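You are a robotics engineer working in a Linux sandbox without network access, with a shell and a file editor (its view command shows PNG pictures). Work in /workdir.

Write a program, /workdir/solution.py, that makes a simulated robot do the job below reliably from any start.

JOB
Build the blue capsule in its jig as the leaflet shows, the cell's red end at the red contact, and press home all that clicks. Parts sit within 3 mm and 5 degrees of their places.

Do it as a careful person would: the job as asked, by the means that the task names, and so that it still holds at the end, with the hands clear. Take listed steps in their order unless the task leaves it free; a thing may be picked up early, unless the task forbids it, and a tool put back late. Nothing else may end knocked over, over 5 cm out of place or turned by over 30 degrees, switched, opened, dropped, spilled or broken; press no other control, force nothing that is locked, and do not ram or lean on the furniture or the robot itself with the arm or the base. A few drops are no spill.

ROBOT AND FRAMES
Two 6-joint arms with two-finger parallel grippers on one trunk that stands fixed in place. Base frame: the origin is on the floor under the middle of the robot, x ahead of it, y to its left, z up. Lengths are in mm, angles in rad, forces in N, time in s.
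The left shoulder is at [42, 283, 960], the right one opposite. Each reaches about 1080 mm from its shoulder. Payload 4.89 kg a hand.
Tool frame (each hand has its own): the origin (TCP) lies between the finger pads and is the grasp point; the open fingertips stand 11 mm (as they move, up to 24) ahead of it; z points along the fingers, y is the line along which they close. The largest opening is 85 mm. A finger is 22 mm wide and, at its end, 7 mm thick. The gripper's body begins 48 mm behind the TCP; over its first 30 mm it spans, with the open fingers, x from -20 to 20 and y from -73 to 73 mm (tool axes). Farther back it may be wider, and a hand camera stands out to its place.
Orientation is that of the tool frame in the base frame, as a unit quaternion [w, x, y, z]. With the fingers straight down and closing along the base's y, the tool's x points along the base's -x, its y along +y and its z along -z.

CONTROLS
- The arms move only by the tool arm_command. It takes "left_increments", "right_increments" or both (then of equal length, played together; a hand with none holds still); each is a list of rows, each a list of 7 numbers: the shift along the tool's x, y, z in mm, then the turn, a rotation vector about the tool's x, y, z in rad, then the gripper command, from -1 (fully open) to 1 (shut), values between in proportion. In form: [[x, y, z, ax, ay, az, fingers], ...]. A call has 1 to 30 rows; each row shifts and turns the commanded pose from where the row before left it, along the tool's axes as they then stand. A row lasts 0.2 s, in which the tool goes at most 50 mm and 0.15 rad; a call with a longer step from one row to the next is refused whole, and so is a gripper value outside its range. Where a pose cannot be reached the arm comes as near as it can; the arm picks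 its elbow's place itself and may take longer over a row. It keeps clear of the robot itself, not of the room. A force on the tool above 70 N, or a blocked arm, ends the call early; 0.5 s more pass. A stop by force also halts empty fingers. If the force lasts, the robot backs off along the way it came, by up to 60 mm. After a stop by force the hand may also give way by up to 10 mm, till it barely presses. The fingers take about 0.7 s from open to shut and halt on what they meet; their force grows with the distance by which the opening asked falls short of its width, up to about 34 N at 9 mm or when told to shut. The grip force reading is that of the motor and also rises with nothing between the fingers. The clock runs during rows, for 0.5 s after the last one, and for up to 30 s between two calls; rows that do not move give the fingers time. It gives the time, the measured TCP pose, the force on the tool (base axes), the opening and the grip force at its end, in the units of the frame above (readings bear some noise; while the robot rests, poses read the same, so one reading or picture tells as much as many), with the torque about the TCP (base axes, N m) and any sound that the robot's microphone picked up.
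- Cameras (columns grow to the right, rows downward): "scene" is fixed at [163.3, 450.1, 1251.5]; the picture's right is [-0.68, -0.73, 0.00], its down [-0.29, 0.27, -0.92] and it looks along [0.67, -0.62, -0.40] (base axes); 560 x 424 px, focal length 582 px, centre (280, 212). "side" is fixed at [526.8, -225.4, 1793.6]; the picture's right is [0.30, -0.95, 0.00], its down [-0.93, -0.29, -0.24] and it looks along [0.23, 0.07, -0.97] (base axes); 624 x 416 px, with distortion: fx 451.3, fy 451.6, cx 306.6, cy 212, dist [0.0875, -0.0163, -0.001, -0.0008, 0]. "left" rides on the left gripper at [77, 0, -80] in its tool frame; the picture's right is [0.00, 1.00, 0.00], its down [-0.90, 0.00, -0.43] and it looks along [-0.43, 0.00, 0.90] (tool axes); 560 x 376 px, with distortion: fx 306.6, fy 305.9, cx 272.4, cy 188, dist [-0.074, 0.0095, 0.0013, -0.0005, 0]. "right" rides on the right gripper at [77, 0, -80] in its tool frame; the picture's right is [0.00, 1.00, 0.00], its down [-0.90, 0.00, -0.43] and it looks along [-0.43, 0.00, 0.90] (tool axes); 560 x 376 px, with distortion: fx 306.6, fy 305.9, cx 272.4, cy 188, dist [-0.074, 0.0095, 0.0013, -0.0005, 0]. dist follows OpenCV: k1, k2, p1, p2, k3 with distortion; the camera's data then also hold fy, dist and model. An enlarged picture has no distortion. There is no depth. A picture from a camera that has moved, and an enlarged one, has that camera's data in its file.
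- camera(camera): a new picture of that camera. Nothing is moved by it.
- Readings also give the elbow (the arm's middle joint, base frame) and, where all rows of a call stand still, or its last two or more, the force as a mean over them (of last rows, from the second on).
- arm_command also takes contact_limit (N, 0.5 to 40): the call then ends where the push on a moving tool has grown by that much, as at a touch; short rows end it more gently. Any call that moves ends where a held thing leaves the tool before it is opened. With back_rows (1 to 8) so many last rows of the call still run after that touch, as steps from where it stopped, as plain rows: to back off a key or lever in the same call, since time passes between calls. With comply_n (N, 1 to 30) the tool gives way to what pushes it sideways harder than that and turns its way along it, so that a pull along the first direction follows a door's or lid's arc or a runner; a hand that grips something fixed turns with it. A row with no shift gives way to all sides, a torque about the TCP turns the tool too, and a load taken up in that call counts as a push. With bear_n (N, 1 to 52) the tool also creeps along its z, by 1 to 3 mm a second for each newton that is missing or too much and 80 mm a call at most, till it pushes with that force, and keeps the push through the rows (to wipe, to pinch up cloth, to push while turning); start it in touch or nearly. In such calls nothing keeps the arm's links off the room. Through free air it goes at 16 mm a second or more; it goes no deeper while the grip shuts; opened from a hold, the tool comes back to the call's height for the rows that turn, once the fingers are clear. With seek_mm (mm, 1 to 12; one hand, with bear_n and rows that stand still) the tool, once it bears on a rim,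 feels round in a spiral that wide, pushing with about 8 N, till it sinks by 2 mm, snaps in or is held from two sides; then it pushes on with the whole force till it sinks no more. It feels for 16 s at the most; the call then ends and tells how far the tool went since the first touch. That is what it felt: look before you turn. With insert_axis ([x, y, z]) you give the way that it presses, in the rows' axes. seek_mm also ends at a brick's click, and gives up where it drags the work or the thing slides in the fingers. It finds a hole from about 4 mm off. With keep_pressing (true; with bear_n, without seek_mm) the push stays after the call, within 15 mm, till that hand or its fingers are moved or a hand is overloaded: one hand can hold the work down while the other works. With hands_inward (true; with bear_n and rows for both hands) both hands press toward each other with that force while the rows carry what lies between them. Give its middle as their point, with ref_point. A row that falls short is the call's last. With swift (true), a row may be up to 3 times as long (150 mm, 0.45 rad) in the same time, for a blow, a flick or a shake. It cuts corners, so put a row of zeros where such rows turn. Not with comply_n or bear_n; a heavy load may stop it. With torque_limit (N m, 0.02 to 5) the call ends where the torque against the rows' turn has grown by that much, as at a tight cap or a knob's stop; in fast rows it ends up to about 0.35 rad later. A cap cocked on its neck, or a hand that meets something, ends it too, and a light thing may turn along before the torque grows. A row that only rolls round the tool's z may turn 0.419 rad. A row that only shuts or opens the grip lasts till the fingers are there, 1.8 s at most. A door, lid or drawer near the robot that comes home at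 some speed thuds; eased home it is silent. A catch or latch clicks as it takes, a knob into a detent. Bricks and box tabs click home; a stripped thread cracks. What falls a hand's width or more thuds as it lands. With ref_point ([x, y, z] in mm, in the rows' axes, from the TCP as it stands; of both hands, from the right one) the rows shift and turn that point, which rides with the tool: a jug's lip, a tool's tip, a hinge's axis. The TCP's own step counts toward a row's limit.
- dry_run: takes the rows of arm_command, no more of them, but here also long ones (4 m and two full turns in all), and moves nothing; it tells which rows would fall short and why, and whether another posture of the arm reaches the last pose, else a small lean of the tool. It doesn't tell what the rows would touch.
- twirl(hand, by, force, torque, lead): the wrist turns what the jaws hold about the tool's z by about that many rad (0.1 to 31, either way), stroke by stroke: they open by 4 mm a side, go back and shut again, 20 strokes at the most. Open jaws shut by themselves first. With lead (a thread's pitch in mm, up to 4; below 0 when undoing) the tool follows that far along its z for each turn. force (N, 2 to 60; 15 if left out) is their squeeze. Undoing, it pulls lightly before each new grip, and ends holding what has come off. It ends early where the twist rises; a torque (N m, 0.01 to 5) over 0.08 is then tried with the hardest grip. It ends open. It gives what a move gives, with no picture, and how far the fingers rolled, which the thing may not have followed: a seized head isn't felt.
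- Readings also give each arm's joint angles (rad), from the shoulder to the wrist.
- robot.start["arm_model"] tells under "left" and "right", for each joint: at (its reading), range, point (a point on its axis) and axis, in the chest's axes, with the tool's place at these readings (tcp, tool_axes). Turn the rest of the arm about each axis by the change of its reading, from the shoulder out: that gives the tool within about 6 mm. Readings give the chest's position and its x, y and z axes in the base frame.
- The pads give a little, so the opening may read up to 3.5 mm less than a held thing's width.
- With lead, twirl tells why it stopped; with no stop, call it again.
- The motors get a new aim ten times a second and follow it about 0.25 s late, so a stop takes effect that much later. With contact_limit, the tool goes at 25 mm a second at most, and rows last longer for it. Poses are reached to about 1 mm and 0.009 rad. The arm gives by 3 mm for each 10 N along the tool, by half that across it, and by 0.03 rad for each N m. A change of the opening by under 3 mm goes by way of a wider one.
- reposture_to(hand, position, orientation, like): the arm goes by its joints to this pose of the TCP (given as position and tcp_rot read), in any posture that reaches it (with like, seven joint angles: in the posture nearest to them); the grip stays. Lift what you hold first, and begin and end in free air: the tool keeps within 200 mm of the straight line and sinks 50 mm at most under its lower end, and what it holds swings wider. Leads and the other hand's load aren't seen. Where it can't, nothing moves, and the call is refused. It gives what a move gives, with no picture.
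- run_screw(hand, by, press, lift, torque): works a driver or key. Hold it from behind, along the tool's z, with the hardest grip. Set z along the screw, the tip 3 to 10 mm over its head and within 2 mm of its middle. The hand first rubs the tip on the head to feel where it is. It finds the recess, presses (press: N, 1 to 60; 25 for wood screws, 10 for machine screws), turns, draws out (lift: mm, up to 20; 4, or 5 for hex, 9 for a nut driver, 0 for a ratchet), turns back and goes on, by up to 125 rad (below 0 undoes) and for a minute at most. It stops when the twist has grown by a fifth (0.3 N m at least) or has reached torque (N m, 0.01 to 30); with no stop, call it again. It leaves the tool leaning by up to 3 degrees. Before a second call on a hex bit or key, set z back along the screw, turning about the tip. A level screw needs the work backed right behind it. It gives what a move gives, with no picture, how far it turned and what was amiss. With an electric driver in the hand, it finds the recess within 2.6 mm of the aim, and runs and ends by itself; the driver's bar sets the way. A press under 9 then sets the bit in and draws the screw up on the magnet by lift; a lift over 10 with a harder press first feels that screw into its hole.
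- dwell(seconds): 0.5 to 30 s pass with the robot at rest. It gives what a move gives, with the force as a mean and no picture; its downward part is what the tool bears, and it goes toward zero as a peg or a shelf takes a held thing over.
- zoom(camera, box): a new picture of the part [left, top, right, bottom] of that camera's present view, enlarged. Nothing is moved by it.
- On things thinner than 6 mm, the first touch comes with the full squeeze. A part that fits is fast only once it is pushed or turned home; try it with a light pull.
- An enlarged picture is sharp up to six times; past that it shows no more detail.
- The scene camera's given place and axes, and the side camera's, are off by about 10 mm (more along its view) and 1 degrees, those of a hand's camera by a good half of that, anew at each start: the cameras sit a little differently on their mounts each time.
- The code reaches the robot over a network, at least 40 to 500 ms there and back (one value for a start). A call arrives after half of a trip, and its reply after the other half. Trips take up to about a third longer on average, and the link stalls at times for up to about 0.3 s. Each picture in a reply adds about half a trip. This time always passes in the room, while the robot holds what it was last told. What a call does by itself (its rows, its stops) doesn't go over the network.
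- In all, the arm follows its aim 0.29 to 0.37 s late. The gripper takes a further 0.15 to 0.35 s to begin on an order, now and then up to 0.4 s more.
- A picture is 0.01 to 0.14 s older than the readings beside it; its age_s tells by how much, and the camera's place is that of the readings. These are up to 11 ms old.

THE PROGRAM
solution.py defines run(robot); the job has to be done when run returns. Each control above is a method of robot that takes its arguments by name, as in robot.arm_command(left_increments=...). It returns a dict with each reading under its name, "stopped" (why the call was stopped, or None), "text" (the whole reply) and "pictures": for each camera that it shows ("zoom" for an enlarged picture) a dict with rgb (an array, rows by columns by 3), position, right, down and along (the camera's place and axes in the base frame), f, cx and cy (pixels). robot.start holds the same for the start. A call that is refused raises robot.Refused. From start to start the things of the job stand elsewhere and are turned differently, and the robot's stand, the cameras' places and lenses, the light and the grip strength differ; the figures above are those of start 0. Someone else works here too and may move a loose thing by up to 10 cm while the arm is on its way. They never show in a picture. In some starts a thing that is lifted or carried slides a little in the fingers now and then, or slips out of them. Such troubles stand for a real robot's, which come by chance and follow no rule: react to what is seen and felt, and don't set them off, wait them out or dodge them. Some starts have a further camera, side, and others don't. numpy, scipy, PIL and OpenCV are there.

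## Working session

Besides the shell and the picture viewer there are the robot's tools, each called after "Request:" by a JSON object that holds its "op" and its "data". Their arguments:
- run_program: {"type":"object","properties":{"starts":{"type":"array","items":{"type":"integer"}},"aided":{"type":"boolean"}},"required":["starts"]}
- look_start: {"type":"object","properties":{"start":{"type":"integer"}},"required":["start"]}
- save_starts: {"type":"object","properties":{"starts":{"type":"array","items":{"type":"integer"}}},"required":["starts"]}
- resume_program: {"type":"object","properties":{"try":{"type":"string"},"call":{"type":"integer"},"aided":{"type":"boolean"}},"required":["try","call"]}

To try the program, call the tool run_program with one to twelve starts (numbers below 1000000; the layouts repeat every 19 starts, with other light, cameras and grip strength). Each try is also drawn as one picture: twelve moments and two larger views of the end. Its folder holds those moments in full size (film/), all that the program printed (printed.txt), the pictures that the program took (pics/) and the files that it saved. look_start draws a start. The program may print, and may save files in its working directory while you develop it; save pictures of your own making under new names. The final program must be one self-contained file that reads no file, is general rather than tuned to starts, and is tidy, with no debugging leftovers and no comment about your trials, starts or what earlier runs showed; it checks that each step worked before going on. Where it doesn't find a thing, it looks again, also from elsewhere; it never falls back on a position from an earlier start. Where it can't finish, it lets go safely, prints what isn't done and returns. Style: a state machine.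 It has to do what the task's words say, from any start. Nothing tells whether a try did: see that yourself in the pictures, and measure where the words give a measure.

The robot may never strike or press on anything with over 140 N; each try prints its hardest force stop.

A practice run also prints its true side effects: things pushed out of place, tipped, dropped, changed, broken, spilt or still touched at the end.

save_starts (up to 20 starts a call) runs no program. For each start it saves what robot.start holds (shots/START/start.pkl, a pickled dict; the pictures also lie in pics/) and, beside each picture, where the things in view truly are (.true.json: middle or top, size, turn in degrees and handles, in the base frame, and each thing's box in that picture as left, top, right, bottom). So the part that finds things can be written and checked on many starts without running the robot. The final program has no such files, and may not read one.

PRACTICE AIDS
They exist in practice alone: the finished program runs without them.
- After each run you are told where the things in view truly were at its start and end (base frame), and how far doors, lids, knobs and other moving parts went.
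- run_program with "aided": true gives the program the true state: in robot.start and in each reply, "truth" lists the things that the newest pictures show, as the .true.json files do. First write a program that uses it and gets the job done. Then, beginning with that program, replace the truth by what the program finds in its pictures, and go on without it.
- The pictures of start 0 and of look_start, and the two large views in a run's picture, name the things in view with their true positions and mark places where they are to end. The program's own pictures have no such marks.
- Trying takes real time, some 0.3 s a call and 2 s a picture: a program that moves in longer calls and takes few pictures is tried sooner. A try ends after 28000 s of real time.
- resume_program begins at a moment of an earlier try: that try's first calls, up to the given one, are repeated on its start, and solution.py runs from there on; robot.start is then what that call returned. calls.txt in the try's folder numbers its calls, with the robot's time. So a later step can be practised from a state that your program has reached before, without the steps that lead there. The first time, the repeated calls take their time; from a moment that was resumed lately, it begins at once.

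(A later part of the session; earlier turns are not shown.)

Request:
{"op": "run_program", "data": {"starts": [226,227,228,229,230,231,232,233,234,235,236,237]}}

```text
start 226: the program ran to its end; ended at 1080 s after 589 calls; force stops 0; side effects: none; picture: runs/038_start226/film.png
truly, at the start (base frame, mm): rubber buffer middle [630.0, 45.0, 758.0], turned -170.0 degrees; rubber buffer middle [660.0, -27.0, 758.0], turned -97.0 degrees; brass sensor middle [721.0, -193.0, 751.0], turned 95.0 degrees; drying cartridge middle [688.0, 187.0, 758.0], turned 43.0 degrees; logger board middle [747.0, -378.0, 765.0], turned 166.0 degrees; green cell middle [700.0, -95.0, 749.0], turned 17.0 degrees; radio module middle [871.0, -49.0, 748.0], turned -77.0 degrees; beeper module middle [818.0, -549.0, 748.0], turned -14.0 degrees; upper shell middle [1041.0, -428.0, 753.0], turned 129.0 degrees; push pin middle [678.0, -207.0, 751.0], turned -20.0 degrees; push pin middle [893.0, -312.0, 751.0], turned -60.0 degrees; rubber bung middle [606.0, -477.0, 747.0], turned -122.0 degrees; kitting block middle [726.0, -434.0, 749.0], turned -73.0 degrees; lower shell middle [808.0, -195.0, 771.0], turned -90.0 degrees; kitting block middle [788.0, 70.0, 749.0], turned -90.0 degrees
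truly, at the end (base frame, mm): rubber buffer middle [808.0, -121.0, 769.0], turned -108.0 degrees; rubber buffer middle [808.0, -269.0, 769.0], turned -19.0 degrees; brass sensor middle [807.0, -223.0, 768.0], turned 120.0 degrees; drying cartridge middle [807.0, -247.0, 769.0], turned -77.0 degrees; logger board middle [807.0, -172.0, 782.0], turned -90.0 degrees; green cell middle [808.0, -171.0, 763.0], turned -90.0 degrees; radio module middle [808.0, -174.0, 786.0], turned -90.0 degrees; beeper module middle [809.0, -198.0, 785.0], turned -90.0 degrees; upper shell middle [808.0, -195.0, 787.0], turned 90.0 degrees; push pin middle [808.0, -121.0, 798.0], turned -57.0 degrees; push pin middle [808.0, -269.0, 798.0], turned -60.0 degrees; rubber bung middle [808.0, -195.0, 802.0], turned -101.0 degrees; kitting block middle [726.0, -434.0, 749.0], turned -73.0 degrees
pick: the sensor slipped out of the fingers
carry: the right arm was stopped: stopped in row 10 (right hand): the held thing left the tool; the commanded pose is now the measured one

start 227: the program ran to its end; ended at 1121 s after 506 calls; force stops 0; side effects: none; picture: runs/038_start227/film.png
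truly, at the start (base frame, mm): rubber buffer middle [632.0, 188.0, 758.0], turned 52.0 degrees; rubber buffer middle [828.0, 186.0, 769.0], turned 88.0 degrees; brass sensor middle [760.0, 48.0, 757.0], turned -146.0 degrees; drying cartridge middle [900.0, 112.0, 758.0], turned 110.0 degrees; logger board middle [699.0, -125.0, 747.0], turned 136.0 degrees; green cell middle [848.0, 63.0, 749.0], turned -161.0 degrees; radio module middle [704.0, -11.0, 748.0], turned -86.0 degrees; beeper module middle [925.0, -113.0, 748.0], turned -38.0 degrees; upper shell middle [799.0, -493.0, 753.0], turned -179.0 degrees; push pin middle [883.0, -56.0, 751.0], turned 128.0 degrees; push pin middle [621.0, -161.0, 751.0], turned -120.0 degrees; rubber bung middle [630.0, -7.0, 747.0], turned -73.0 degrees; kitting block middle [738.0, -340.0, 749.0], turned -90.0 degrees; kitting block middle [788.0, 170.0, 749.0], turned -90.0 degrees; lower shell middle [808.0, -95.0, 771.0], turned -90.0 degrees
truly, at the end (base frame, mm): rubber buffer middle [808.0, -21.0, 769.0], turned -31.0 degrees; rubber buffer middle [807.0, -169.0, 769.0], turned 41.0 degrees; brass sensor middle [807.0, -124.0, 768.0], turned 162.0 degrees; drying cartridge middle [807.0, -147.0, 769.0], turned 35.0 degrees; logger board middle [807.0, -72.0, 782.0], turned -90.0 degrees; green cell middle [808.0, -71.0, 763.0], turned -90.0 degrees; radio module middle [807.0, -74.0, 786.0], turned -90.0 degrees; beeper module middle [809.0, -98.0, 785.0], turned -90.0 degrees; upper shell middle [808.0, -95.0, 787.0], turned -90.0 degrees; push pin middle [808.0, -21.0, 798.0], turned 128.0 degrees; push pin middle [808.0, -169.0, 798.0], turned -120.0 degrees; rubber bung middle [808.0, -95.0, 802.0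], turned -85.0 degrees; kitting block middle [738.0, -340.0, 749.0], turned -90.0 degrees

start 228: the program ran to its end; ended at 885 s after 510 calls; force stops 0; side effects: none; picture: runs/038_start228/film.png
truly, at the start (base frame, mm): rubber buffer middle [615.0, -27.0, 758.0], turned 18.0 degrees; rubber buffer middle [715.0, 38.0, 751.0], turned -3.0 degrees; brass sensor middle [852.0, 198.0, 775.0], turned 17.0 degrees; drying cartridge middle [649.0, 29.0, 758.0], turned 146.0 degrees; logger board middle [913.0, -191.0, 747.0], turned -29.0 degrees; green cell middle [799.0, 17.0, 749.0], turned -173.0 degrees; radio module middle [713.0, -78.0, 748.0], turned -85.0 degrees; beeper module middle [645.0, -265.0, 748.0], turned 18.0 degrees; upper shell middle [969.0, -460.0, 753.0], turned -49.0 degrees; push pin middle [922.0, -129.0, 751.0], turned 17.0 degrees; push pin middle [629.0, -323.0, 751.0], turned 170.0 degrees; rubber bung middle [823.0, -457.0, 747.0], turned -17.0 degrees; kitting block middle [738.0, -390.0, 749.0], turned -90.0 degrees; kitting block middle [784.0, 145.0, 749.0], turned -93.0 degrees; lower shell middle [808.0, -145.0, 771.0], turned -90.0 degrees
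truly, at the end (base frame, mm): rubber buffer middle [808.0, -220.0, 769.0], turned 83.0 degrees; rubber buffer middle [808.0, -71.0, 769.0], turned -137.0 degrees; brass sensor middle [808.0, -174.0, 768.0], turned -39.0 degrees; drying cartridge middle [808.0, -197.0, 769.0], turned -148.0 degrees; logger board middle [808.0, -122.0, 782.0], turned -90.0 degrees; green cell middle [808.0, -121.0, 763.0], turned -90.0 degrees; radio module middle [808.0, -124.0, 786.0], turned -90.0 degrees; beeper module middle [810.0, -148.0, 785.0], turned 90.0 degrees; upper shell middle [808.0, -145.0, 787.0], turned -90.0 degrees; push pin middle [808.0, -71.0, 798.0], turned 25.0 degrees; push pin middle [808.0, -219.0, 798.0], turned 171.0 degrees; rubber bung middle [808.0, -145.0, 802.0], turned 4.0 degrees; kitting block middle [738.0, -390.0, 749.0], turned -90.0 degrees
pick: the cell slipped out of the fingers

start 229: the program ran to its end; ended at 893 s after 464 calls; force stops 0; side effects: none; picture: runs/038_start229/film.png
truly, at the start (base frame, mm): rubber buffer middle [820.0, 296.0, 758.0], turned -39.0 degrees; rubber buffer middle [694.0, 57.0, 758.0], turned -89.0 degrees; brass sensor middle [775.0, 289.0, 757.0], turned -112.0 degrees; drying cartridge middle [800.0, 38.0, 758.0], turned -95.0 degrees; logger board middle [624.0, -292.0, 765.0], turned -172.0 degrees; green cell middle [892.0, 56.0, 749.0], turned -111.0 degrees; radio module middle [922.0, -28.0, 748.0], turned -120.0 degrees; beeper module middle [928.0, -176.0, 748.0], turned -76.0 degrees; upper shell middle [914.0, -421.0, 753.0], turned -167.0 degrees; push pin middle [706.0, -63.0, 751.0], turned 147.0 degrees; push pin middle [716.0, -460.0, 751.0],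 turned -176.0 degrees; rubber bung middle [925.0, -233.0, 747.0], turned 73.0 degrees; kitting block middle [691.0, -332.0, 749.0], turned -82.0 degrees; kitting block middle [787.0, 172.0, 749.0], turned -89.0 degrees; lower shell middle [808.0, -95.0, 771.0], turned -90.0 degrees
truly, at the end (base frame, mm): rubber buffer middle [808.0, -21.0, 769.0], turned -124.0 degrees; rubber buffer middle [808.0, -169.0, 769.0], turned -29.0 degrees; brass sensor middle [808.0, -123.0, 768.0], turned 155.0 degrees; drying cartridge middle [808.0, -147.0, 769.0], turned -95.0 degrees; logger board middle [808.0, -72.0, 782.0], turned -90.0 degrees; green cell middle [808.0, -71.0, 763.0], turned -90.0 degrees; radio module middle [808.0, -74.0, 786.0], turned -90.0 degrees; beeper module middle [809.0, -98.0, 785.0], turned -90.0 degrees; upper shell middle [808.0, -95.0, 787.0], turned -90.0 degrees; push pin middle [808.0, -21.0, 798.0], turned 146.0 degrees; push pin middle [808.0, -169.0, 798.0], turned -159.0 degrees; rubber bung middle [808.0, -95.0, 802.0], turned 91.0 degrees; kitting block middle [691.0, -332.0, 749.0], turned -82.0 degrees

start 230: the program ran to its end; ended at 942 s after 528 calls; force stops 0; side effects: none; picture: runs/038_start230/film.png
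truly, at the start (base frame, mm): rubber buffer middle [678.0, -43.0, 758.0], turned -123.0 degrees; rubber buffer middle [864.0, 57.0, 758.0], turned 37.0 degrees; brass sensor middle [647.0, 117.0, 757.0], turned 33.0 degrees; drying cartridge middle [905.0, -108.0, 747.0], turned 75.0 degrees; logger board middle [932.0, -199.0, 747.0], turned 89.0 degrees; green cell middle [932.0, 181.0, 749.0], turned -110.0 degrees; radio module middle [652.0, 58.0, 748.0], turned -102.0 degrees; beeper module middle [717.0, -83.0, 748.0], turned 103.0 degrees; upper shell middle [875.0, -398.0, 753.0], turned -96.0 degrees; push pin middle [702.0, -142.0, 751.0], turned 87.0 degrees; push pin middle [947.0, -274.0, 751.0], turned -107.0 degrees; rubber bung middle [700.0, -263.0, 747.0], turned -56.0 degrees; kitting block middle [738.0, -390.0, 749.0], turned -90.0 degrees; lower shell middle [808.0, -145.0, 771.0], turned -90.0 degrees; kitting block middle [785.0, 143.0, 749.0], turned -81.0 degrees
truly, at the end (base frame, mm): rubber buffer middle [808.0, -219.0, 769.0], turned -50.0 degrees; rubber buffer middle [808.0, -71.0, 769.0], turned -42.0 degrees; brass sensor middle [808.0, -174.0, 768.0], turned 97.0 degrees; drying cartridge middle [808.0, -197.0, 769.0], turned -134.0 degrees; logger board middle [808.0, -122.0, 782.0], turned -90.0 degrees; green cell middle [808.0, -121.0, 763.0], turned -90.0 degrees; radio module middle [808.0, -124.0, 786.0], turned -89.0 degrees; beeper module middle [810.0, -148.0, 785.0], turned 90.0 degrees; upper shell middle [808.0, -145.0, 787.0], turned -90.0 degrees; push pin middle [808.0, -71.0, 798.0], turned 87.0 degrees; push pin middle [808.0, -219.0, 798.0], turned -101.0 degrees; rubber bung middle [808.0, -145.0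, 802.0], turned -46.0 degrees; kitting block middle [738.0, -390.0, 749.0], turned -90.0 degrees

start 231: the program ran to its end; ended at 980 s after 548 calls; force stops 0; side effects: none; picture: runs/038_start231/film.png
truly, at the start (base frame, mm): rubber buffer middle [935.0, -116.0, 758.0], turned -113.0 degrees; rubber buffer middle [916.0, 206.0, 751.0], turned 80.0 degrees; brass sensor middle [824.0, 9.0, 757.0], turned 143.0 degrees; drying cartridge middle [681.0, 28.0, 758.0], turned -21.0 degrees; logger board middle [763.0, -202.0, 747.0], turned -2.0 degrees; green cell middle [798.0, 271.0, 749.0], turned -48.0 degrees; radio module middle [780.0, -50.0, 748.0], turned -41.0 degrees; beeper module middle [703.0, -246.0, 748.0], turned -117.0 degrees; upper shell middle [970.0, -384.0, 753.0], turned -92.0 degrees; push pin middle [775.0, -131.0, 751.0], turned 107.0 degrees; push pin middle [1000.0, -209.0, 751.0], turned 24.0 degrees; rubber bung middle [661.0, -364.0, 747.0], turned 119.0 degrees; kitting block middle [781.0, 161.0, 749.0], turned -102.0 degrees; kitting block middle [788.0, -390.0, 749.0], turned -90.0 degrees
truly, at the end (base frame, mm): rubber buffer middle [858.0, -219.0, 769.0], turned -35.0 degrees; rubber buffer middle [858.0, -70.0, 769.0], turned -61.0 degrees; brass sensor middle [858.0, -173.0, 768.0], turned 168.0 degrees; drying cartridge middle [858.0, -197.0, 769.0], turned 45.0 degrees; logger board middle [858.0, -122.0, 782.0], turned -90.0 degrees; green cell middle [858.0, -121.0, 763.0], turned -90.0 degrees; radio module middle [858.0, -124.0, 786.0], turned -90.0 degrees; beeper module middle [860.0, -148.0, 785.0], turned -90.0 degrees; upper shell middle [858.0, -145.0, 787.0],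 turned -90.0 degrees; push pin middle [858.0, -71.0, 798.0], turned 107.0 degrees; push pin middle [858.0, -219.0, 798.0], turned 26.0 degrees; rubber bung middle [858.0, -145.0, 802.0], turned 137.0 degrees; kitting block middle [788.0, -390.0, 749.0], turned -90.0 degrees
pick: the sensor is no longer where it was

start 232: the program ran to its end; ended at 1017 s after 460 calls; force stops 0; side effects: none; picture: runs/038_start232/film.png
truly, at the start (base frame, mm): rubber buffer middle [915.0, -7.0, 758.0], turned -173.0 degrees; rubber buffer middle [915.0, -53.0, 758.0], turned 140.0 degrees; brass sensor middle [794.0, -6.0, 757.0], turned -57.0 degrees; drying cartridge middle [677.0, 122.0, 758.0], turned 174.0 degrees; logger board middle [627.0, -341.0, 747.0], turned 68.0 degrees; green cell middle [633.0, 6.0, 749.0], turned 49.0 degrees; radio module middle [883.0, -138.0, 748.0], turned -17.0 degrees; beeper module middle [819.0, -523.0, 748.0], turned -38.0 degrees; upper shell middle [881.0, -388.0, 753.0], turned -103.0 degrees; push pin middle [878.0, 203.0, 756.0], turned 164.0 degrees; push pin middle [714.0, -486.0, 751.0], turned 160.0 degrees; rubber bung middle [621.0, -436.0, 747.0], turned -150.0 degrees; kitting block middle [738.0, -390.0, 749.0], turned -90.0 degrees; lower shell middle [808.0, -145.0, 771.0], turned -90.0 degrees
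truly, at the end (base frame, mm): rubber buffer middle [808.0, -71.0, 769.0], turned 127.0 degrees; rubber buffer middle [808.0, -219.0, 769.0], turned -151.0 degrees; brass sensor middle [808.0, -174.0, 768.0], turned -95.0 degrees; drying cartridge middle [808.0, -197.0, 769.0], turned -126.0 degrees; logger board middle [808.0, -122.0, 782.0], turned -90.0 degrees; green cell middle [808.0, -121.0, 763.0], turned -90.0 degrees; radio module middle [808.0, -124.0, 786.0], turned -90.0 degrees; beeper module middle [810.0, -148.0, 785.0], turned -90.0 degrees; upper shell middle [808.0, -145.0, 787.0], turned -90.0 degrees; push pin middle [808.0, -71.0, 798.0], turned 140.0 degrees; push pin middle [808.0, -219.0, 798.0], turned -175.0 degrees; rubber bung middle [808.0, -145.0, 802.0], turned -115.0 degrees; kitting block middle [738.0, -390.0, 749.0], turned -90.0 degrees

start 233: the program ran to its end; ended at 869 s after 495 calls; force stops 0; side effects: none; picture: runs/038_start233/film.png
truly, at the start (base frame, mm): rubber buffer middle [833.0, 73.0, 776.0], turned 146.0 degrees; rubber buffer middle [838.0, -77.0, 758.0], turned 59.0 degrees; brass sensor middle [872.0, 232.0, 751.0], turned -18.0 degrees; drying cartridge middle [866.0, 36.0, 776.0], turned -115.0 degrees; logger board middle [894.0, -562.0, 747.0], turned 175.0 degrees; green cell middle [766.0, -79.0, 749.0], turned 175.0 degrees; radio module middle [754.0, -135.0, 748.0], turned 77.0 degrees; beeper module middle [793.0, -498.0, 760.0], turned -22.0 degrees; upper shell middle [1065.0, -416.0, 753.0], turned -116.0 degrees; push pin middle [781.0, -219.0, 751.0], turned -99.0 degrees; push pin middle [969.0, -377.0, 751.0], turned -19.0 degrees; rubber bung middle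 [773.0, -275.0, 747.0], turned 111.0 degrees; kitting block middle [828.0, -423.0, 749.0], turned -94.0 degrees; lower shell middle [908.0, -195.0, 771.0], turned -90.0 degrees
truly, at the end (base frame, mm): rubber buffer middle [908.0, -121.0, 769.0], turned 165.0 degrees; rubber buffer middle [908.0, -269.0, 769.0], turned 127.0 degrees; brass sensor middle [908.0, -223.0, 768.0], turned 35.0 degrees; drying cartridge middle [908.0, -247.0, 769.0], turned 134.0 degrees; logger board middle [908.0, -172.0, 782.0], turned -90.0 degrees; green cell middle [908.0, -171.0, 763.0], turned -90.0 degrees; radio module middle [908.0, -174.0, 786.0], turned -90.0 degrees; beeper module middle [910.0, -198.0, 785.0], turned -90.0 degrees; upper shell middle [908.0, -195.0, 787.0], turned -90.0 degrees; push pin middle [908.0, -121.0, 798.0], turned -84.0 degrees; push pin middle [908.0, -269.0, 798.0], turned -19.0 degrees; rubber bung middle [908.0, -195.0, 802.0], turned 110.0 degrees

start 234: the program ran to its end; ended at 1156 s after 571 calls; force stops 0; side effects: none; picture: runs/038_start234/film.png
truly, at the start (base frame, mm): rubber buffer middle [632.0, -217.0, 758.0], turned 55.0 degrees; rubber buffer middle [680.0, 12.0, 752.0], turned -87.0 degrees; brass sensor middle [647.0, -85.0, 757.0], turned -48.0 degrees; drying cartridge middle [927.0, -143.0, 758.0], turned 50.0 degrees; logger board middle [790.0, -623.0, 747.0], turned 78.0 degrees; green cell middle [857.0, 152.0, 749.0], turned 83.0 degrees; radio module middle [937.0, 46.0, 748.0], turned 31.0 degrees; beeper module middle [820.0, -507.0, 748.0], turned 76.0 degrees; upper shell middle [940.0, -606.0, 753.0], turned 175.0 degrees; push pin middle [910.0, -269.0, 751.0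], turned 6.0 degrees; push pin middle [682.0, -610.0, 751.0], turned 45.0 degrees; rubber bung middle [725.0, -337.0, 747.0], turned 30.0 degrees; kitting block middle [807.0, 7.0, 749.0], turned -87.0 degrees; kitting block middle [738.0, -490.0, 749.0], turned -90.0 degrees; lower shell middle [808.0, -245.0, 771.0], turned -90.0 degrees
truly, at the end (base frame, mm): rubber buffer middle [807.0, -319.0, 769.0], turned 132.0 degrees; rubber buffer middle [807.0, -171.0, 769.0], turned 104.0 degrees; brass sensor middle [808.0, -273.0, 768.0], turned -157.0 degrees; drying cartridge middle [807.0, -297.0, 769.0], turned -59.0 degrees; logger board middle [808.0, -221.0, 782.0], turned -90.0 degrees; green cell middle [808.0, -221.0, 763.0], turned -90.0 degrees; radio module middle [808.0, -223.0, 786.0], turned -90.0 degrees; beeper module middle [810.0, -247.0, 785.0], turned 90.0 degrees; upper shell middle [808.0, -245.0, 787.0], turned -90.0 degrees; push pin middle [808.0, -171.0, 798.0], turned 12.0 degrees; push pin middle [808.0, -319.0, 798.0], turned 79.0 degrees; rubber bung middle [808.0, -245.0, 802.0], turned 35.0 degrees; kitting block middle [738.0, -490.0, 749.0], turned -90.0 degrees

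start 235: the program ran to its end; ended at 949 s after 586 calls; force stops 0; side effects: none; picture: runs/038_start235/film.png
truly, at the start (base frame, mm): rubber buffer middle [648.0, 68.0, 758.0], turned -99.0 degrees; rubber buffer middle [939.0, -129.0, 758.0], turned -117.0 degrees; brass sensor middle [812.0, 294.0, 757.0], turned -75.0 degrees; drying cartridge middle [889.0, 62.0, 758.0], turned -7.0 degrees; logger board middle [733.0, -321.0, 765.0], turned -100.0 degrees; green cell middle [601.0, 18.0, 749.0], turned 97.0 degrees; radio module middle [680.0, -4.0, 748.0], turned -169.0 degrees; beeper module middle [648.0, -105.0, 748.0], turned 0.0 degrees; upper shell middle [935.0, -441.0, 753.0], turned -132.0 degrees; push pin middle [912.0, 167.0, 751.0], turned -106.0 degrees; push pin middle [926.0, -248.0, 751.0], turned -140.0 degrees; rubber bung middle [809.0, -400.0, 747.0], turned 85.0 degrees; kitting block middle [788.0, 170.0, 749.0], turned -90.0 degrees; kitting block middle [726.0, -380.0, 749.0], turned -89.0 degrees
truly, at the end (base frame, mm): rubber buffer middle [808.0, -21.0, 769.0], turned -32.0 degrees; rubber buffer middle [808.0, -169.0, 769.0], turned -50.0 degrees; brass sensor middle [808.0, -123.0, 768.0], turned -168.0 degrees; drying cartridge middle [808.0, -147.0, 769.0], turned 73.0 degrees; logger board middle [808.0, -72.0, 782.0], turned -90.0 degrees; green cell middle [808.0, -71.0, 763.0], turned -90.0 degrees; radio module middle [808.0, -74.0, 786.0], turned -90.0 degrees; beeper module middle [810.0, -97.0, 785.0], turned -90.0 degrees; upper shell middle [808.0, -95.0, 787.0], turned -90.0 degrees; push pin middle [808.0, -21.0, 798.0], turned -115.0 degrees; push pin middle [808.0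, -169.0, 798.0], turned -141.0 degrees; rubber bung middle [808.0, -95.0, 802.0], turned 80.0 degrees; kitting block middle [726.0, -380.0, 749.0], turned -89.0 degrees
carry: the right arm was stopped: stopped in row 10 (right hand): the held thing left the tool; the commanded pose is now the measured one
pick: the drying cartridge is no longer where it was

start 236: the program ran to its end; ended at 1169 s after 563 calls; force stops 0; side effects: none; picture: runs/038_start236/film.png
truly, at the start (base frame, mm): rubber buffer middle [720.0, 165.0, 758.0], turned -119.0 degrees; rubber buffer middle [748.0, 305.0, 758.0], turned -178.0 degrees; brass sensor middle [754.0, -57.0, 757.0], turned -3.0 degrees; drying cartridge middle [786.0, 280.0, 758.0], turned -28.0 degrees; logger board middle [713.0, -145.0, 747.0], turned 36.0 degrees; green cell middle [698.0, 16.0, 749.0], turned -60.0 degrees; radio module middle [921.0, 285.0, 748.0], turned -73.0 degrees; beeper module middle [745.0, -7.0, 748.0], turned -88.0 degrees; upper shell middle [954.0, -391.0, 753.0], turned 77.0 degrees; push pin middle [1059.0, 171.0, 751.0], turned 46.0 degrees; push pin middle [994.0, -236.0, 751.0], turned -137.0 degrees; rubber bung middle [711.0, -461.0, 747.0], turned 171.0 degrees; lower shell middle [858.0, -95.0, 771.0], turned -90.0 degrees; kitting block middle [788.0, -340.0, 749.0], turned -90.0 degrees
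truly, at the end (base frame, mm): rubber buffer middle [858.0, -169.0, 769.0], turned -62.0 degrees; rubber buffer middle [859.0, -21.0, 769.0], turned 92.0 degrees; brass sensor middle [858.0, -124.0, 768.0], turned -107.0 degrees; drying cartridge middle [858.0, -147.0, 769.0], turned 8.0 degrees; logger board middle [858.0, -72.0, 782.0], turned -90.0 degrees; green cell middle [858.0, -71.0, 763.0], turned -90.0 degrees; radio module middle [858.0, -74.0, 786.0], turned -90.0 degrees; beeper module middle [860.0, -98.0, 785.0], turned -90.0 degrees; upper shell middle [858.0, -95.0, 787.0], turned 90.0 degrees; push pin middle [858.0, -21.0, 798.0], turned 32.0 degrees; push pin middle [858.0, -169.0, 798.0], turned -135.0 degrees; rubber bung middle [858.0, -95.0, 802.0], turned -161.0 degrees; kitting block middle [788.0, -340.0, 749.0], turned -90.0 degrees

start 237: the program ran to its end; ended at 1117 s after 672 calls; force stops 0; side effects: none; picture: runs/038_start237/film.png
truly, at the start (base frame, mm): rubber buffer middle [630.0, 35.0, 758.0], turned 12.0 degrees; rubber buffer middle [739.0, 295.0, 758.0], turned 8.0 degrees; brass sensor middle [704.0, -183.0, 757.0], turned -68.0 degrees; drying cartridge middle [890.0, 274.0, 758.0], turned -16.0 degrees; logger board middle [858.0, -480.0, 747.0], turned -56.0 degrees; green cell middle [684.0, 107.0, 749.0], turned 112.0 degrees; radio module middle [613.0, -22.0, 748.0], turned -52.0 degrees; beeper module middle [732.0, -119.0, 748.0], turned 101.0 degrees; upper shell middle [892.0, -278.0, 753.0], turned -93.0 degrees; push pin middle [871.0, -116.0, 751.0], turned 59.0 degrees; push pin middle [640.0, -117.0, 751.0], turned -98.0 degrees; rubber bung middle [707.0, -475.0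, 747.0], turned 165.0 degrees; kitting block middle [738.0, -340.0, 749.0], turned -90.0 degrees; lower shell middle [808.0, -95.0, 771.0], turned -90.0 degrees; kitting block middle [835.0, 132.0, 749.0], turned -96.0 degrees
truly, at the end (base frame, mm): rubber buffer middle [808.0, -170.0, 769.0], turned 67.0 degrees; rubber buffer middle [808.0, -22.0, 769.0], turned -75.0 degrees; brass sensor middle [808.0, -124.0, 768.0], turned 16.0 degrees; drying cartridge middle [808.0, -148.0, 769.0], turned -111.0 degrees; logger board middle [808.0, -73.0, 782.0], turned -90.0 degrees; green cell middle [808.0, -72.0, 763.0], turned -90.0 degrees; radio module middle [808.0, -75.0, 786.0], turned -90.0 degrees; beeper module middle [810.0, -99.0, 785.0], turned 90.0 degrees; upper shell middle [808.0, -96.0, 787.0], turned -90.0 degrees; push pin middle [808.0, -170.0, 798.0], turned -29.0 degrees; push pin middle [808.0, -22.0, 798.0], turned -91.0 degrees; rubber bung middle [808.0, -96.0, 802.0], turned -166.0 degrees; kitting block middle [738.0, -340.0, 749.0], turned -90.0 degrees
pick: the push pin is no longer where it was
```

View /workdir/runs/038_start226/film.png

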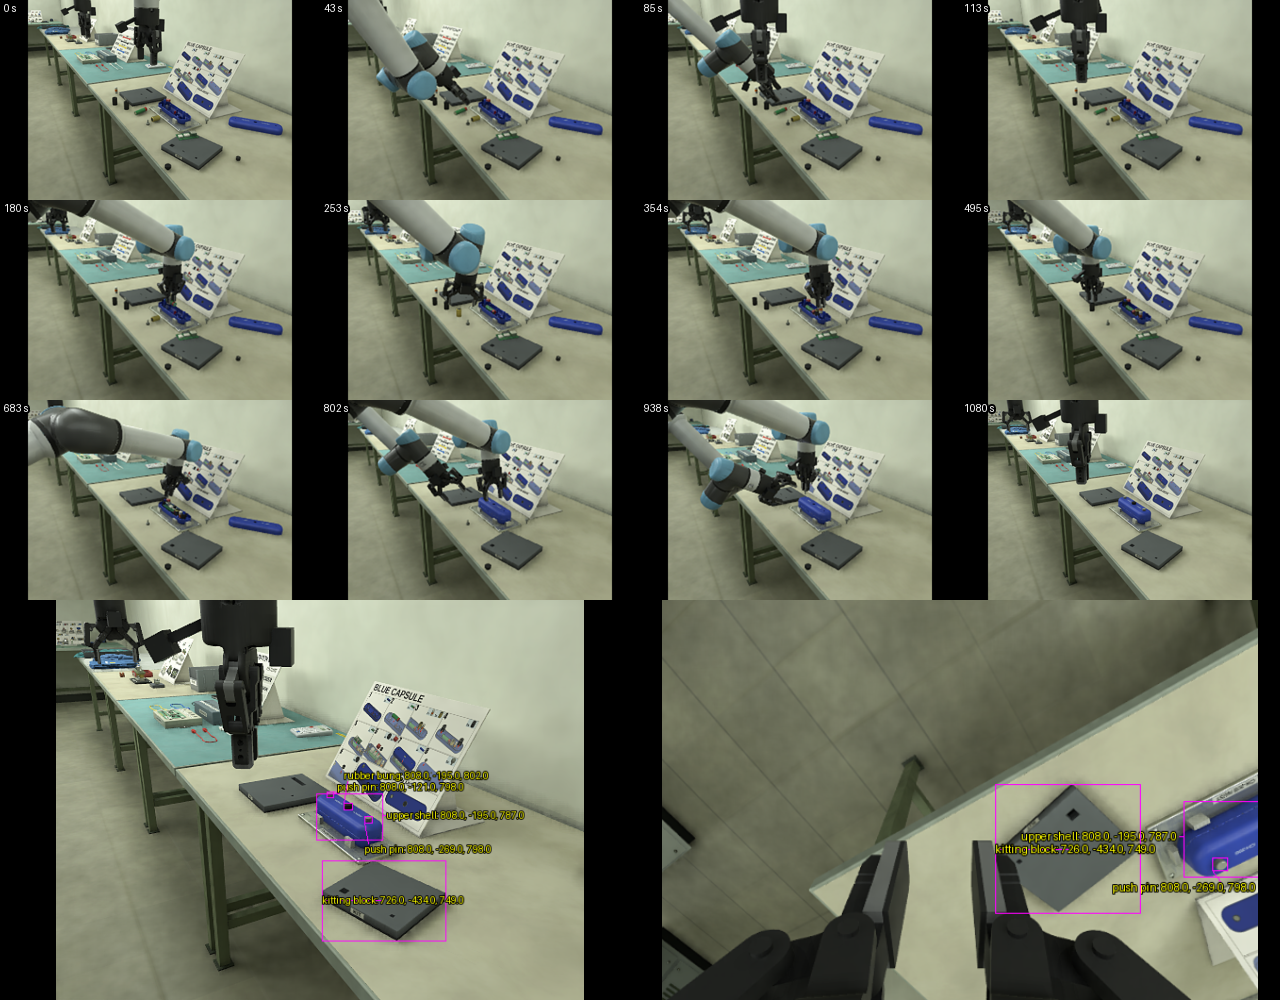

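View /workdir/runs/038_start237/film.png

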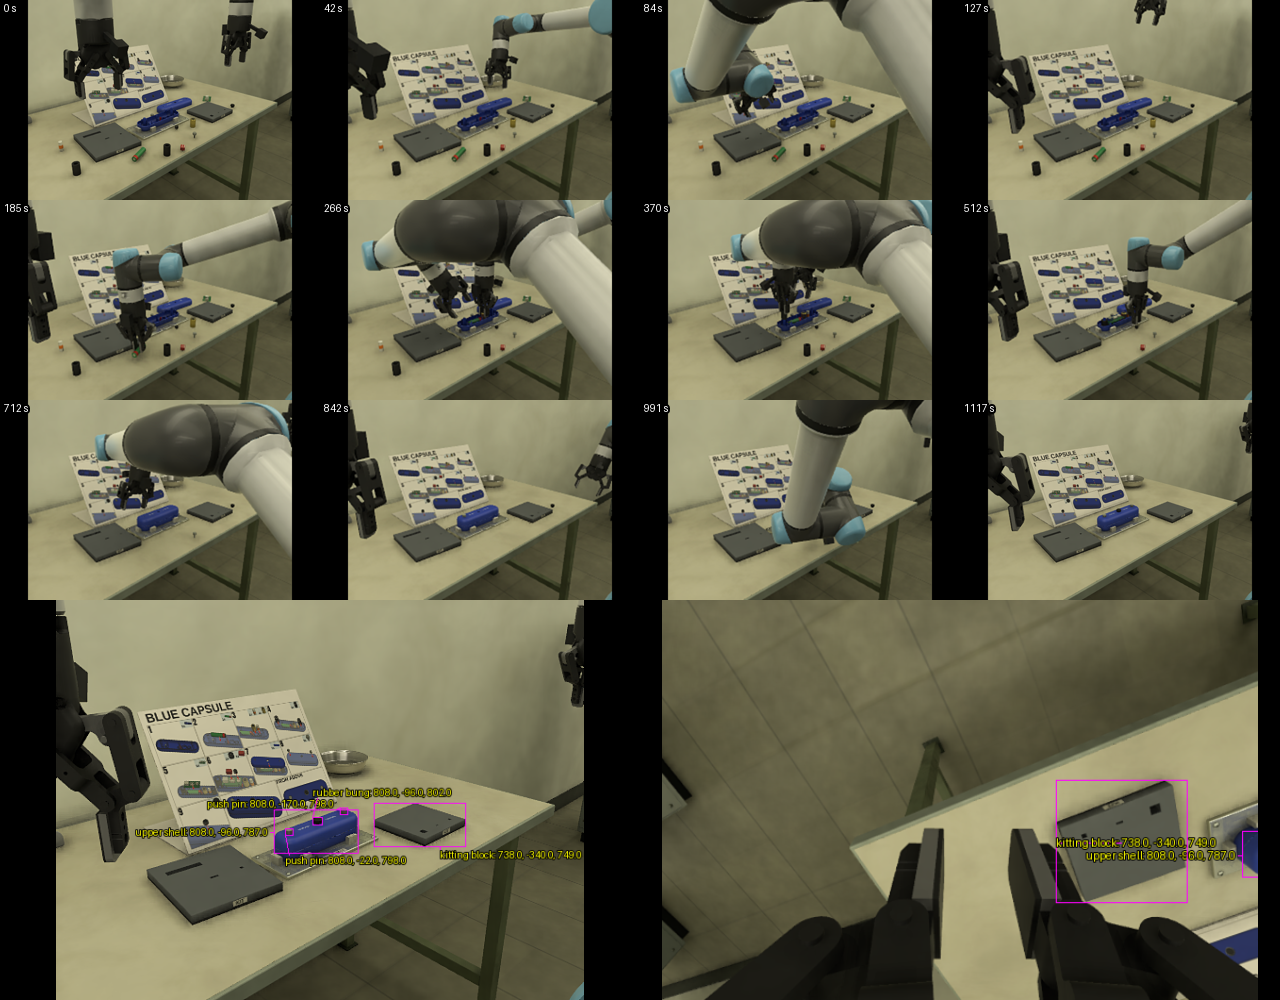

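```bash
cd /workdir; cat dev/spin_guard.txt; for s in 226 227 228 229 230 231 232 233 234 235 236 237; do echo -n "$s: "; grep -o -i "snap\|click\|thud\|crack" runs/038_start$s/calls.txt | sort | uniq -c | tr '\n' ' '; echo; done; head -5 runs/038_start226/calls.txt; df -h /workdir | tail -1
```

```text
226: 
227: 
228: 
229: 
230: 
231: 
232: 
233: 
234: 
235: 
236: 
237: 
1 2.7 s arm_command
2 5.4 s arm_command
3 8.8 s arm_command
4 9.0 s zoom
5 11.4 s arm_command
/dev/vda        252G   59G   24G  72% /
```

```bash
cd /workdir; cat src/45_bench.py src/60_grasping.py src/28_kinds.py
```

```text
# ------------------------------------------------------------------------------- bench

USUAL_LEVEL = 750.0  # a workbench's usual height, for the first look only


class Terrain:
    """The height of whatever stands on the table, for each square mm."""

    CORNER, SIZE = np.array([450, -950]), np.array([900, 1600])

    def __init__(self, level, clouds):
        heights = np.full(self.SIZE.prod(), level, np.float32)
        for cloud in clouds:
            np.maximum.at(heights, self.cells(cloud), cloud[:, 2].astype(np.float32))
        self.maps = {0: heights.reshape(self.SIZE)}

    def cells(self, points):
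        rows, columns = (np.clip(points[..., i] - (self.CORNER[i] - 0.5), 0, self.SIZE[i] - 1).astype(np.int32)
                         for i in (0, 1))
        return rows * self.SIZE[1] + columns

    def heights(self, points, margin):
        """The greatest height within margin mm of each point."""
        if margin not in self.maps:
            form = cv2.MORPH_ELLIPSE if margin < 25 else cv2.MORPH_RECT
            self.maps[margin] = cv2.dilate(self.maps[0], cv2.getStructuringElement(form, (2 * margin + 1,) * 2))
        return self.maps[margin].take(self.cells(points))

    def headroom(self, points, margin):
        return (points[..., 2] - self.heights(points, margin)).min(-1)


class Bench:
    """What is known of the table: its level, the leaflet, and the things on it."""

    def __init__(self):
        self.level = USUAL_LEVEL
        self.unseen = 65.0  # how tall the things may be that are not known
        self.table = np.zeros((0, 2))  # an outline round all that has been seen to stand on it
        self.leaflet = None
        self.things = []
        self.drawn = None, None

    def extend_table(self):
        corners = [apply(thing.at, thing.kind.shape.corners)[:, :2] for thing in self.things if thing.grade > 0.6]
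        self.table = cv2.convexHull(np.concatenate([self.table] + corners, dtype=np.float32))[:, 0]

    def bears(self, points):
        """Which of these points are known to lie over the table."""
        return np.array([cv2.pointPolygonTest(self.table, (x, y), False) > 0 for x, y, _ in points], bool)

    def solids(self, but=()):
        solids = [(thing.kind.shape, thing.at) for thing in self.things if thing not in but]
        return solids + [(self.leaflet, pose())] * (self.leaflet not in (None, *but))

    def terrain(self, but=()):
        solids = self.solids(but)
        key = [self.level] + [(id(shape), at.tobytes()) for shape, at in solids]
        if key != self.drawn[0]:
            self.drawn = key, Terrain(key[0], [apply(at, shape.cloud) for shape, at in solids])
        return self.drawn[1]

    def screen(self, views, place, radius, but=()):
        """Tells the views which known things may hide what lies round a place."""
        for view in views:
            line = np.linspace(place, view.eye, 60)
            view.screens = np.concatenate([view.hands] + [
                apply(at, shape.triangles) - Z for shape, at in self.solids(but)
                if length(line - apply(at, shape.middle)).min() < radius + shape.radius])
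        return views
# --------------------------------------------------------------------- choosing a grasp

Plan = collections.namedtuple("Plan", "cost hand width pick goal slack", defaults=[None] * 5)
NO_PLAN = Plan(np.inf)
PICK_PLAY, RELEASE_PLAY = 8.0, 5.0  # how much wider than the part the fingers open
CRAMPED = {8: 0.15, 4: 0.5, 2: 1.5, 1: np.inf}  # what it costs to pass within so many mm of something


def way_out(tool):
    """The steepest direction in which the open fingers leave a part."""
    closing = tool[:3, 1]
    return unit(Z - closing * closing[2])


def stance_costs(hand, tools, openings, terrain, exact=True, gap=1.2):
    """How awkward these tool poses are; infinite where the hand can't be. Roughly, they cost less."""
    tilt, slope = angle_between(tools[:, :3, 2], -Z), np.abs(tools[:, 2, 1])
    costs = np.where((tilt < 1.15) & (slope < 0.7), 1.5 * tilt ** 2 + 3 * slope ** 2, np.inf)
    live = np.flatnonzero(np.isfinite(costs))
    if len(live):
        spare, roll = hand.spare_reach(shifted(tools[live], 30 * Z)), np.abs(hand.angles(tools[live])[3])
        costs[live] += (np.where(spare > 8, 0.6 * np.maximum(1 - spare / 60, 0), np.inf)
                        + 0.03 * roll + 2 * np.maximum(roll - 2.5, 0))
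    tips = np.concatenate([fingertip_points(opening, 3.3 if exact else 30) for opening in openings])
    live = np.flatnonzero(np.isfinite(costs))
    for batch in np.array_split(live, len(live) * len(tips) // 300000 + 1):
        points = apply(tools[batch], tips)
        for margin, cost in CRAMPED.items():
            tight = terrain.headroom(points, margin) < gap
            batch, points = batch[tight], points[tight]
            costs[batch] += cost
    live = np.flatnonzero(np.isfinite(costs))
    if len(live):
        body = body_points(max(openings))[np.s_[:] if exact else np.s_[::12]]
        costs[live[(terrain.headroom(apply(tools[live], body), 12) < 4)
                   | (terrain.headroom(hand.balls(tools[live]), 45) < 45)]] = np.inf
    return costs


def cheapest_grasp(hand, grasps, ends, terrain, to_beat):
    """The grasp that suits both ends of a carry. Each end is a choice of poses for the part.

    All pairings are costed roughly; only those that could be the best are looked at closely.
    """
    tools = [end[None] @ grasps.tools[:, None] for end in ends]
    openings = [(grasps.width, grasps.width + play) for play in (PICK_PLAY, RELEASE_PLAY)]
    costs, live = [np.full(at.shape[:2], np.inf) for at in tools], grasps.costs < to_beat
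    for table, at, opening in zip(costs, tools, openings):
        table[live] = stance_costs(hand, at[live].reshape(-1, 4, 4), opening, terrain, False).reshape(-1, at.shape[1])
        live &= np.isfinite(table.min(1))
    rough = [np.ones(table.shape, bool) for table in costs]
    while True:
        totals = grasps.costs + costs[0].min(1) + 1.5 * costs[1].min(1)
        leading = np.argsort(totals)[:min(40, np.sum(totals < to_beat))]
        if not len(leading):
            return NO_PLAN
        choices = [table[leading].argmin(1) for table in costs]
        first, pick, place = leading[0], choices[0][0], choices[1][0]
        if not rough[0][first, pick] and not rough[1][first, place]:
            return Plan(totals[first], hand, grasps.width, tools[0][first, pick],
                        ends[1][place] @ inverse(ends[0][pick]) @ ends[0][0], grasps.slack)
        for end, choice in enumerate(choices):
            new = rough[end][leading, choice]
            cells = leading[new], choice[new]
            costs[end][cells] = stance_costs(hand, tools[end][cells], openings[end], terrain)
            rough[end][cells] = False


def plan_carry(hands, terrain, starts, goals, grasp_sets):
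    """The easiest way for one of the hands to take a thing to one of the goals.

    The starts are the thing's pose and then those that are just like it.
    """
    best = NO_PLAN
    for hand, grasps in itertools.product(hands, grasp_sets):
        if len(grasps.tools):
            plan = cheapest_grasp(hand, grasps, (starts, goals), terrain, best.cost)
            best = plan if plan.hand else best
    return best


def resting_places(bench, hands, thing, ways_up, yaws):
    """Sets of poses for a thing, in these ways up, each on a roomy spot that the hands reach; the best first."""
    terrain, shape = bench.terrain(but=[thing]), thing.kind.shape
    bare = np.zeros(terrain.SIZE, np.uint8)
    cv2.fillConvexPoly(bare, (bench.table - terrain.CORNER)[:, ::-1].astype(np.int32), 1)
    bare[terrain.maps[0] > bench.level + 3] = 0
    spots = np.stack(grid(np.arange(600, 1000, 10), np.arange(-500, 500, 10), [bench.level]), -1)
    spare = cv2.distanceTransform(bare, cv2.DIST_L2, 5).take(terrain.cells(spots)) - min(shape.radius, 40)
    far = np.max([length((spots - hand.base)[:, :2]) for hand in hands], 0)
    costs = 0.03 * np.maximum(65 - spare, 0) + 0.005 * np.maximum(far - 840, 0) + far / 2000
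    costs[spare <= 8] = np.inf
    poses = (spin(yaws[:, None] * Z)[:, None] @ ways_up).reshape(-1, 4, 4)
    poses = shifted(poses, -np.c_[apply(poses, shape.middle)[:, :2], apply(poses, shape.corners)[..., 2].min(1)])
    while np.isfinite(costs.min()):
        spot = spots[costs.argmin()]
        fits = terrain.heights(apply(poses, shape.probes) + spot, 8).max(1) < bench.level + 3
        if fits.any():
            yield shifted(poses[fits], spot)
        costs[length(spots - spot) < (70 if fits.any() else 15)] = np.inf
# ------------------------------------------------------------------------ kinds of part

Hold = collections.namedtuple("Hold", "centre halves azimuths")
# The slack is how much less than the width the opening may read once the fingers hold the thing.
Grasps = collections.namedtuple("Grasps", "tools width costs slack", defaults=[4.5])


class Kind:
    """A sort of thing: its model, the turns that leave it the same, and where to grip it.

    The first of its paints is the telltale one.
    The hold is a box or a cylinder of the model, with the directions to close on it from.
    Its rest is the way up in which it is built in. Flipped about its pivot, it looks most nearly the same.
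    """

    def __init__(self, name, faces, paints, hold=None, turned=False, half_turn=None, most_lean=1.1, rest=pose(),
                 pivot=None):
        self.name, self.paints, self.hold = name, paints, hold
        self.turned, self.most_lean, self.rest = turned, most_lean, rest
        self.round = turned or bool(hold) and len(hold.azimuths) > 4
        self.shape = Shape(faces)
        pivot = pivot or (hold.centre if hold else self.shape.middle)
        self.flips = pose(pivot) @ spin(np.pi * np.eye(3)) @ inverse(pose(pivot))
        self.twins = np.array([pose()] + ([] if half_turn is None else [self.flips[np.argmax(half_turn)]]))
        spins = spin(around(24 if turned else 1)[:, None] * Z)
        self.symmetries = (self.twins[:, None] @ spins).reshape(-1, 4, 4)

    def nearest(self, at, other, by_sight=False):
        """Of the poses that are, or only look, just like this one, that which is turned most like the other."""
        twins = at @ self.twins
        if self.turned or by_sight and self.round:
            twins = np.array([pose(twin[:3, 3], swing(other[:3, 2], twin[:3, 2]) @ other[:3, :3])
                              for twin in twins])
        return twins[np.argmax((twins[:, :3, :3] * other[:3, :3]).sum((1, 2)))]

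    def offset(self, at, goal):
        """How far a pose's middle is from the goal's, and by what angle it is turned."""
        goal = self.nearest(goal, at)
        return (apply(at, self.shape.middle) - apply(goal, self.shape.middle),
                length(rotvec(at[:3, :3] @ goal[:3, :3].T)))

    def tilt(self, at):
        """By what angle a thing at this pose would have to be tipped to rest the right way up."""
        return angle_between((at @ self.symmetries @ inverse(self.rest))[:, :3, 2], Z).min()

    def alike(self, at, other, distance, angle):
        shift, twist = self.offset(at, other)
        return length(shift) < distance and twist < angle

    def turns(self):
        """Ways in which it might lie, to begin a search with."""
        if self.shape.radius > 60:
            return turn(around(40)[:, None] * Z)
        if self.round:
            ups = np.r_[all_directions(72), direction(around(24))]
            return np.array([swing(Z, up) for up in ups])
        ups = np.r_[np.eye(3), -np.eye(3), direction(around(8), 0.5), direction(around(4), 1.05)]
        return np.concatenate([turn(around(18)[:, None] * Z) @ swing(up, Z) for up in ups])

    def grasps(self):
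        """Sets of tool poses, in the model's frame, at which the pads have a good hold from above."""
        return [self.grasps_from(azimuth, inverse(self.rest)) for azimuth in self.hold.azimuths]

    def odd_grasps(self):
        """The same from the side and from below."""
        return [self.grasps_from(azimuth, spin(Y * np.pi / 2 * quarters) @ inverse(self.rest))
                for azimuth in self.hold.azimuths for quarters in (1, 2)]

    def grasps_from(self, azimuth, facing):
        flat = not self.round
        half_x, half_y, half_z = np.abs(turn(Z * azimuth * flat) @ self.hold.halves)
        tip = tip_length(2 * half_y)
        leans = np.arange(-6, 7) * np.radians(11.25)
        lean, depth, side = grid(leans[np.abs(leans) <= self.most_lean],
                                 np.arange(-half_z + 4, half_z + 8, max(1.1, half_z / 6)), np.arange(-12, 13, 3))
        tools = (facing @ spin(lean[:, None] * Y) @ pose(axes=axes_from(Y, -Z))
                 @ pose(side[:, None] * X + (depth - tip)[:, None] * Z))
        face = np.stack(grid(np.linspace(-half_x, half_x, 15) * flat, [0], np.linspace(-half_z, half_z, 41)), -1)
        touch = apply(inverse(tools), face)
        beyond = np.abs(touch[..., ::2] - [0, tip - PAD_LENGTH / 2]) - [PAD_HALF_WIDTH, PAD_LENGTH / 2]
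        covered = length(np.maximum(beyond + PAD_CORNER, 0)) < PAD_CORNER - 0.5
        count = np.maximum(covered.sum(1), 1)[:, None]
        middle = np.einsum("gn,gni->gi", covered, touch) / count
        span = np.sqrt(12 * (covered * length(touch - middle[:, None]) ** 2 / count).sum(1))
        bite = tip - middle[:, 2]
        costs = 12 / np.clip(span, 1, 16) + 5 / np.clip(bite, 1, 6) + 0.06 * np.abs(middle[:, 0]) + 0.02 * np.abs(side)
        tools = pose(self.hold.centre, turn(Z * azimuth)) @ tools
        good = np.flatnonzero((span > 4) & (bite > 2) & (np.abs(middle[:, 0]) < 8.5))
        good = good[self.clears(tools[good], 2 * half_y + 4)]
        return Grasps(tools[good], 2 * half_y, costs[good])

    def clears(self, tools, opening):
        """Whether the gripper, at these poses in the model's frame, keeps off the thing."""
        own = apply(inverse(tools), self.shape.probes)
        return ~np.any([(np.abs(apply(inverse(at), own)) < np.add(halves, 1)).all(-1).any(-1)
                        for at, halves in finger_boxes(opening) + body_boxes(opening)], 0)

    def rough_grasps(self, at):
        """Grips from above across a thing as it lies. It may turn in them, so they only serve to move it."""
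        yaw, lean, slope, side, depth = grid(around(24), [0, -0.4, 0.4, -0.8, 0.8], [0, -0.25, 0.25],
                                             np.linspace(-0.5, 0.5, 5), [-1, 2, 5])
        tools = (inverse(at) @ pose(apply(at, np.array(self.hold.centre)), turn(yaw[:, None] * Z))
                 @ pose(side[:, None] * self.shape.radius * X) @ spin(lean[:, None] * Y) @ spin(slope[:, None] * X)
                 @ pose(axes=axes_from(Y, -Z)) @ pose(depth[:, None] * Z))
        x, y, z = apply(inverse(tools), self.shape.probes).transpose(2, 0, 1)
        passed = (np.abs(x) < PAD_HALF_WIDTH + 1 + 15 * np.abs(lean[:, None])) & (z < 1)
        low, high = np.where(passed, y, 0).min(1), np.where(passed, y, 0).max(1)
        bite = np.minimum(PAD_HALF_WIDTH - np.abs(x), -z).max(1)
        widths = np.where(bite > 5, 3 * np.ceil((high - low) / 3), np.inf)
        wedge = np.ptp(np.where(passed & (x > -2), y, 0), axis=1) - np.ptp(np.where(passed & (x < 2), y, 0), axis=1)
        costs = (1.5 * np.abs(side) + 0.3 * (5 - depth) + 3 * np.abs(slope) + 0.4 * np.abs(wedge)
                 + 4 * np.log(widths / widths.min()))
        for width in np.unique(widths[widths < 55]):
            same = np.flatnonzero(widths == width)
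            centred = tools[same] @ pose((low + high)[same, None] / 2 * Y - tip_length(width) * Z)
            clear = self.clears(centred, width + 4)
            yield Grasps(centred[clear], float(width), costs[same[clear]], slack=width - 3)


LOWER_SHELL = Kind("lower shell", lower_shell_faces(), ["blue"])
CELL = Kind("cell", cell_faces(), ["green"], Hold((0, 0, 32.4), (8.95, 8.95, 11), [0]),
            turned=True, most_lean=0.8, rest=spin(Y * np.pi / 2))
SENSOR = Kind("sensor", sensor_faces(), ["brass", "gloss black"], Hold((0, 0, 17), (10.95, 10.95, 16), [0]),
              turned=True)
CARTRIDGE = Kind("drying cartridge", cartridge_faces(), ["orange", "white"], Hold((0, 0, 18), (7, 7, 17), [0]),
                 turned=True, half_turn=X)
BUFFER = Kind("rubber buffer", buffer_faces(), ["black"], Hold((0, 0, 18), (11.5, 11.5, 17.5), [0]),
              turned=True, half_turn=X)
BOARD = Kind("logger board", board_faces(), ["green"], Hold((-23.06, 0, 7.6), (9.65, 8.7, 6.1), around(4)),
             pivot=(0, 0, 0.75))
RADIO = Kind("radio module", radio_faces(), ["red"], Hold((0, 0, 11.2), (9.8, 7.3, 5.25), around(4)))
BEEPER = Kind("beeper module", beeper_faces(), ["black"], Hold((0, 0, 10.7), (6.97, 6.97, 4.4), around(12) / 2),
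              half_turn=Z)
UPPER_SHELL = Kind("upper shell", upper_shell_faces(), ["blue"], Hold((0, 0, 8), (14, 28.75, 8), [0]),
                   half_turn=Z, most_lean=0.65)
PIN = Kind("push pin", pin_faces(), ["grey"], Hold((0, 0, 17.9), (6.96, 6.96, 3.6), [0]), turned=True)
BUNG = Kind("rubber bung", bung_faces(), ["black"], Hold((0, 0, 10.1), (9.47, 9.47, 3.4), [0]), turned=True)
BLOCKS = [Kind("kitting block", box("black", 0, 0, x, y, 0, 18)[:-1] + patch("slate", 0, 0, 18, x, y), ["slate"],
               half_turn=Z) for x, y in ((75, 70), (85, 95))]
SHELL_HULL = Shape(loft("blue", capsule_rings(LOWER_WALL)), 2)
JIG = Kind("jig", jig_faces(), ["steel"])
PARTS = [CELL, SENSOR, CARTRIDGE, BUFFER, BOARD, RADIO, BEEPER, UPPER_SHELL, PIN, BUNG]
```

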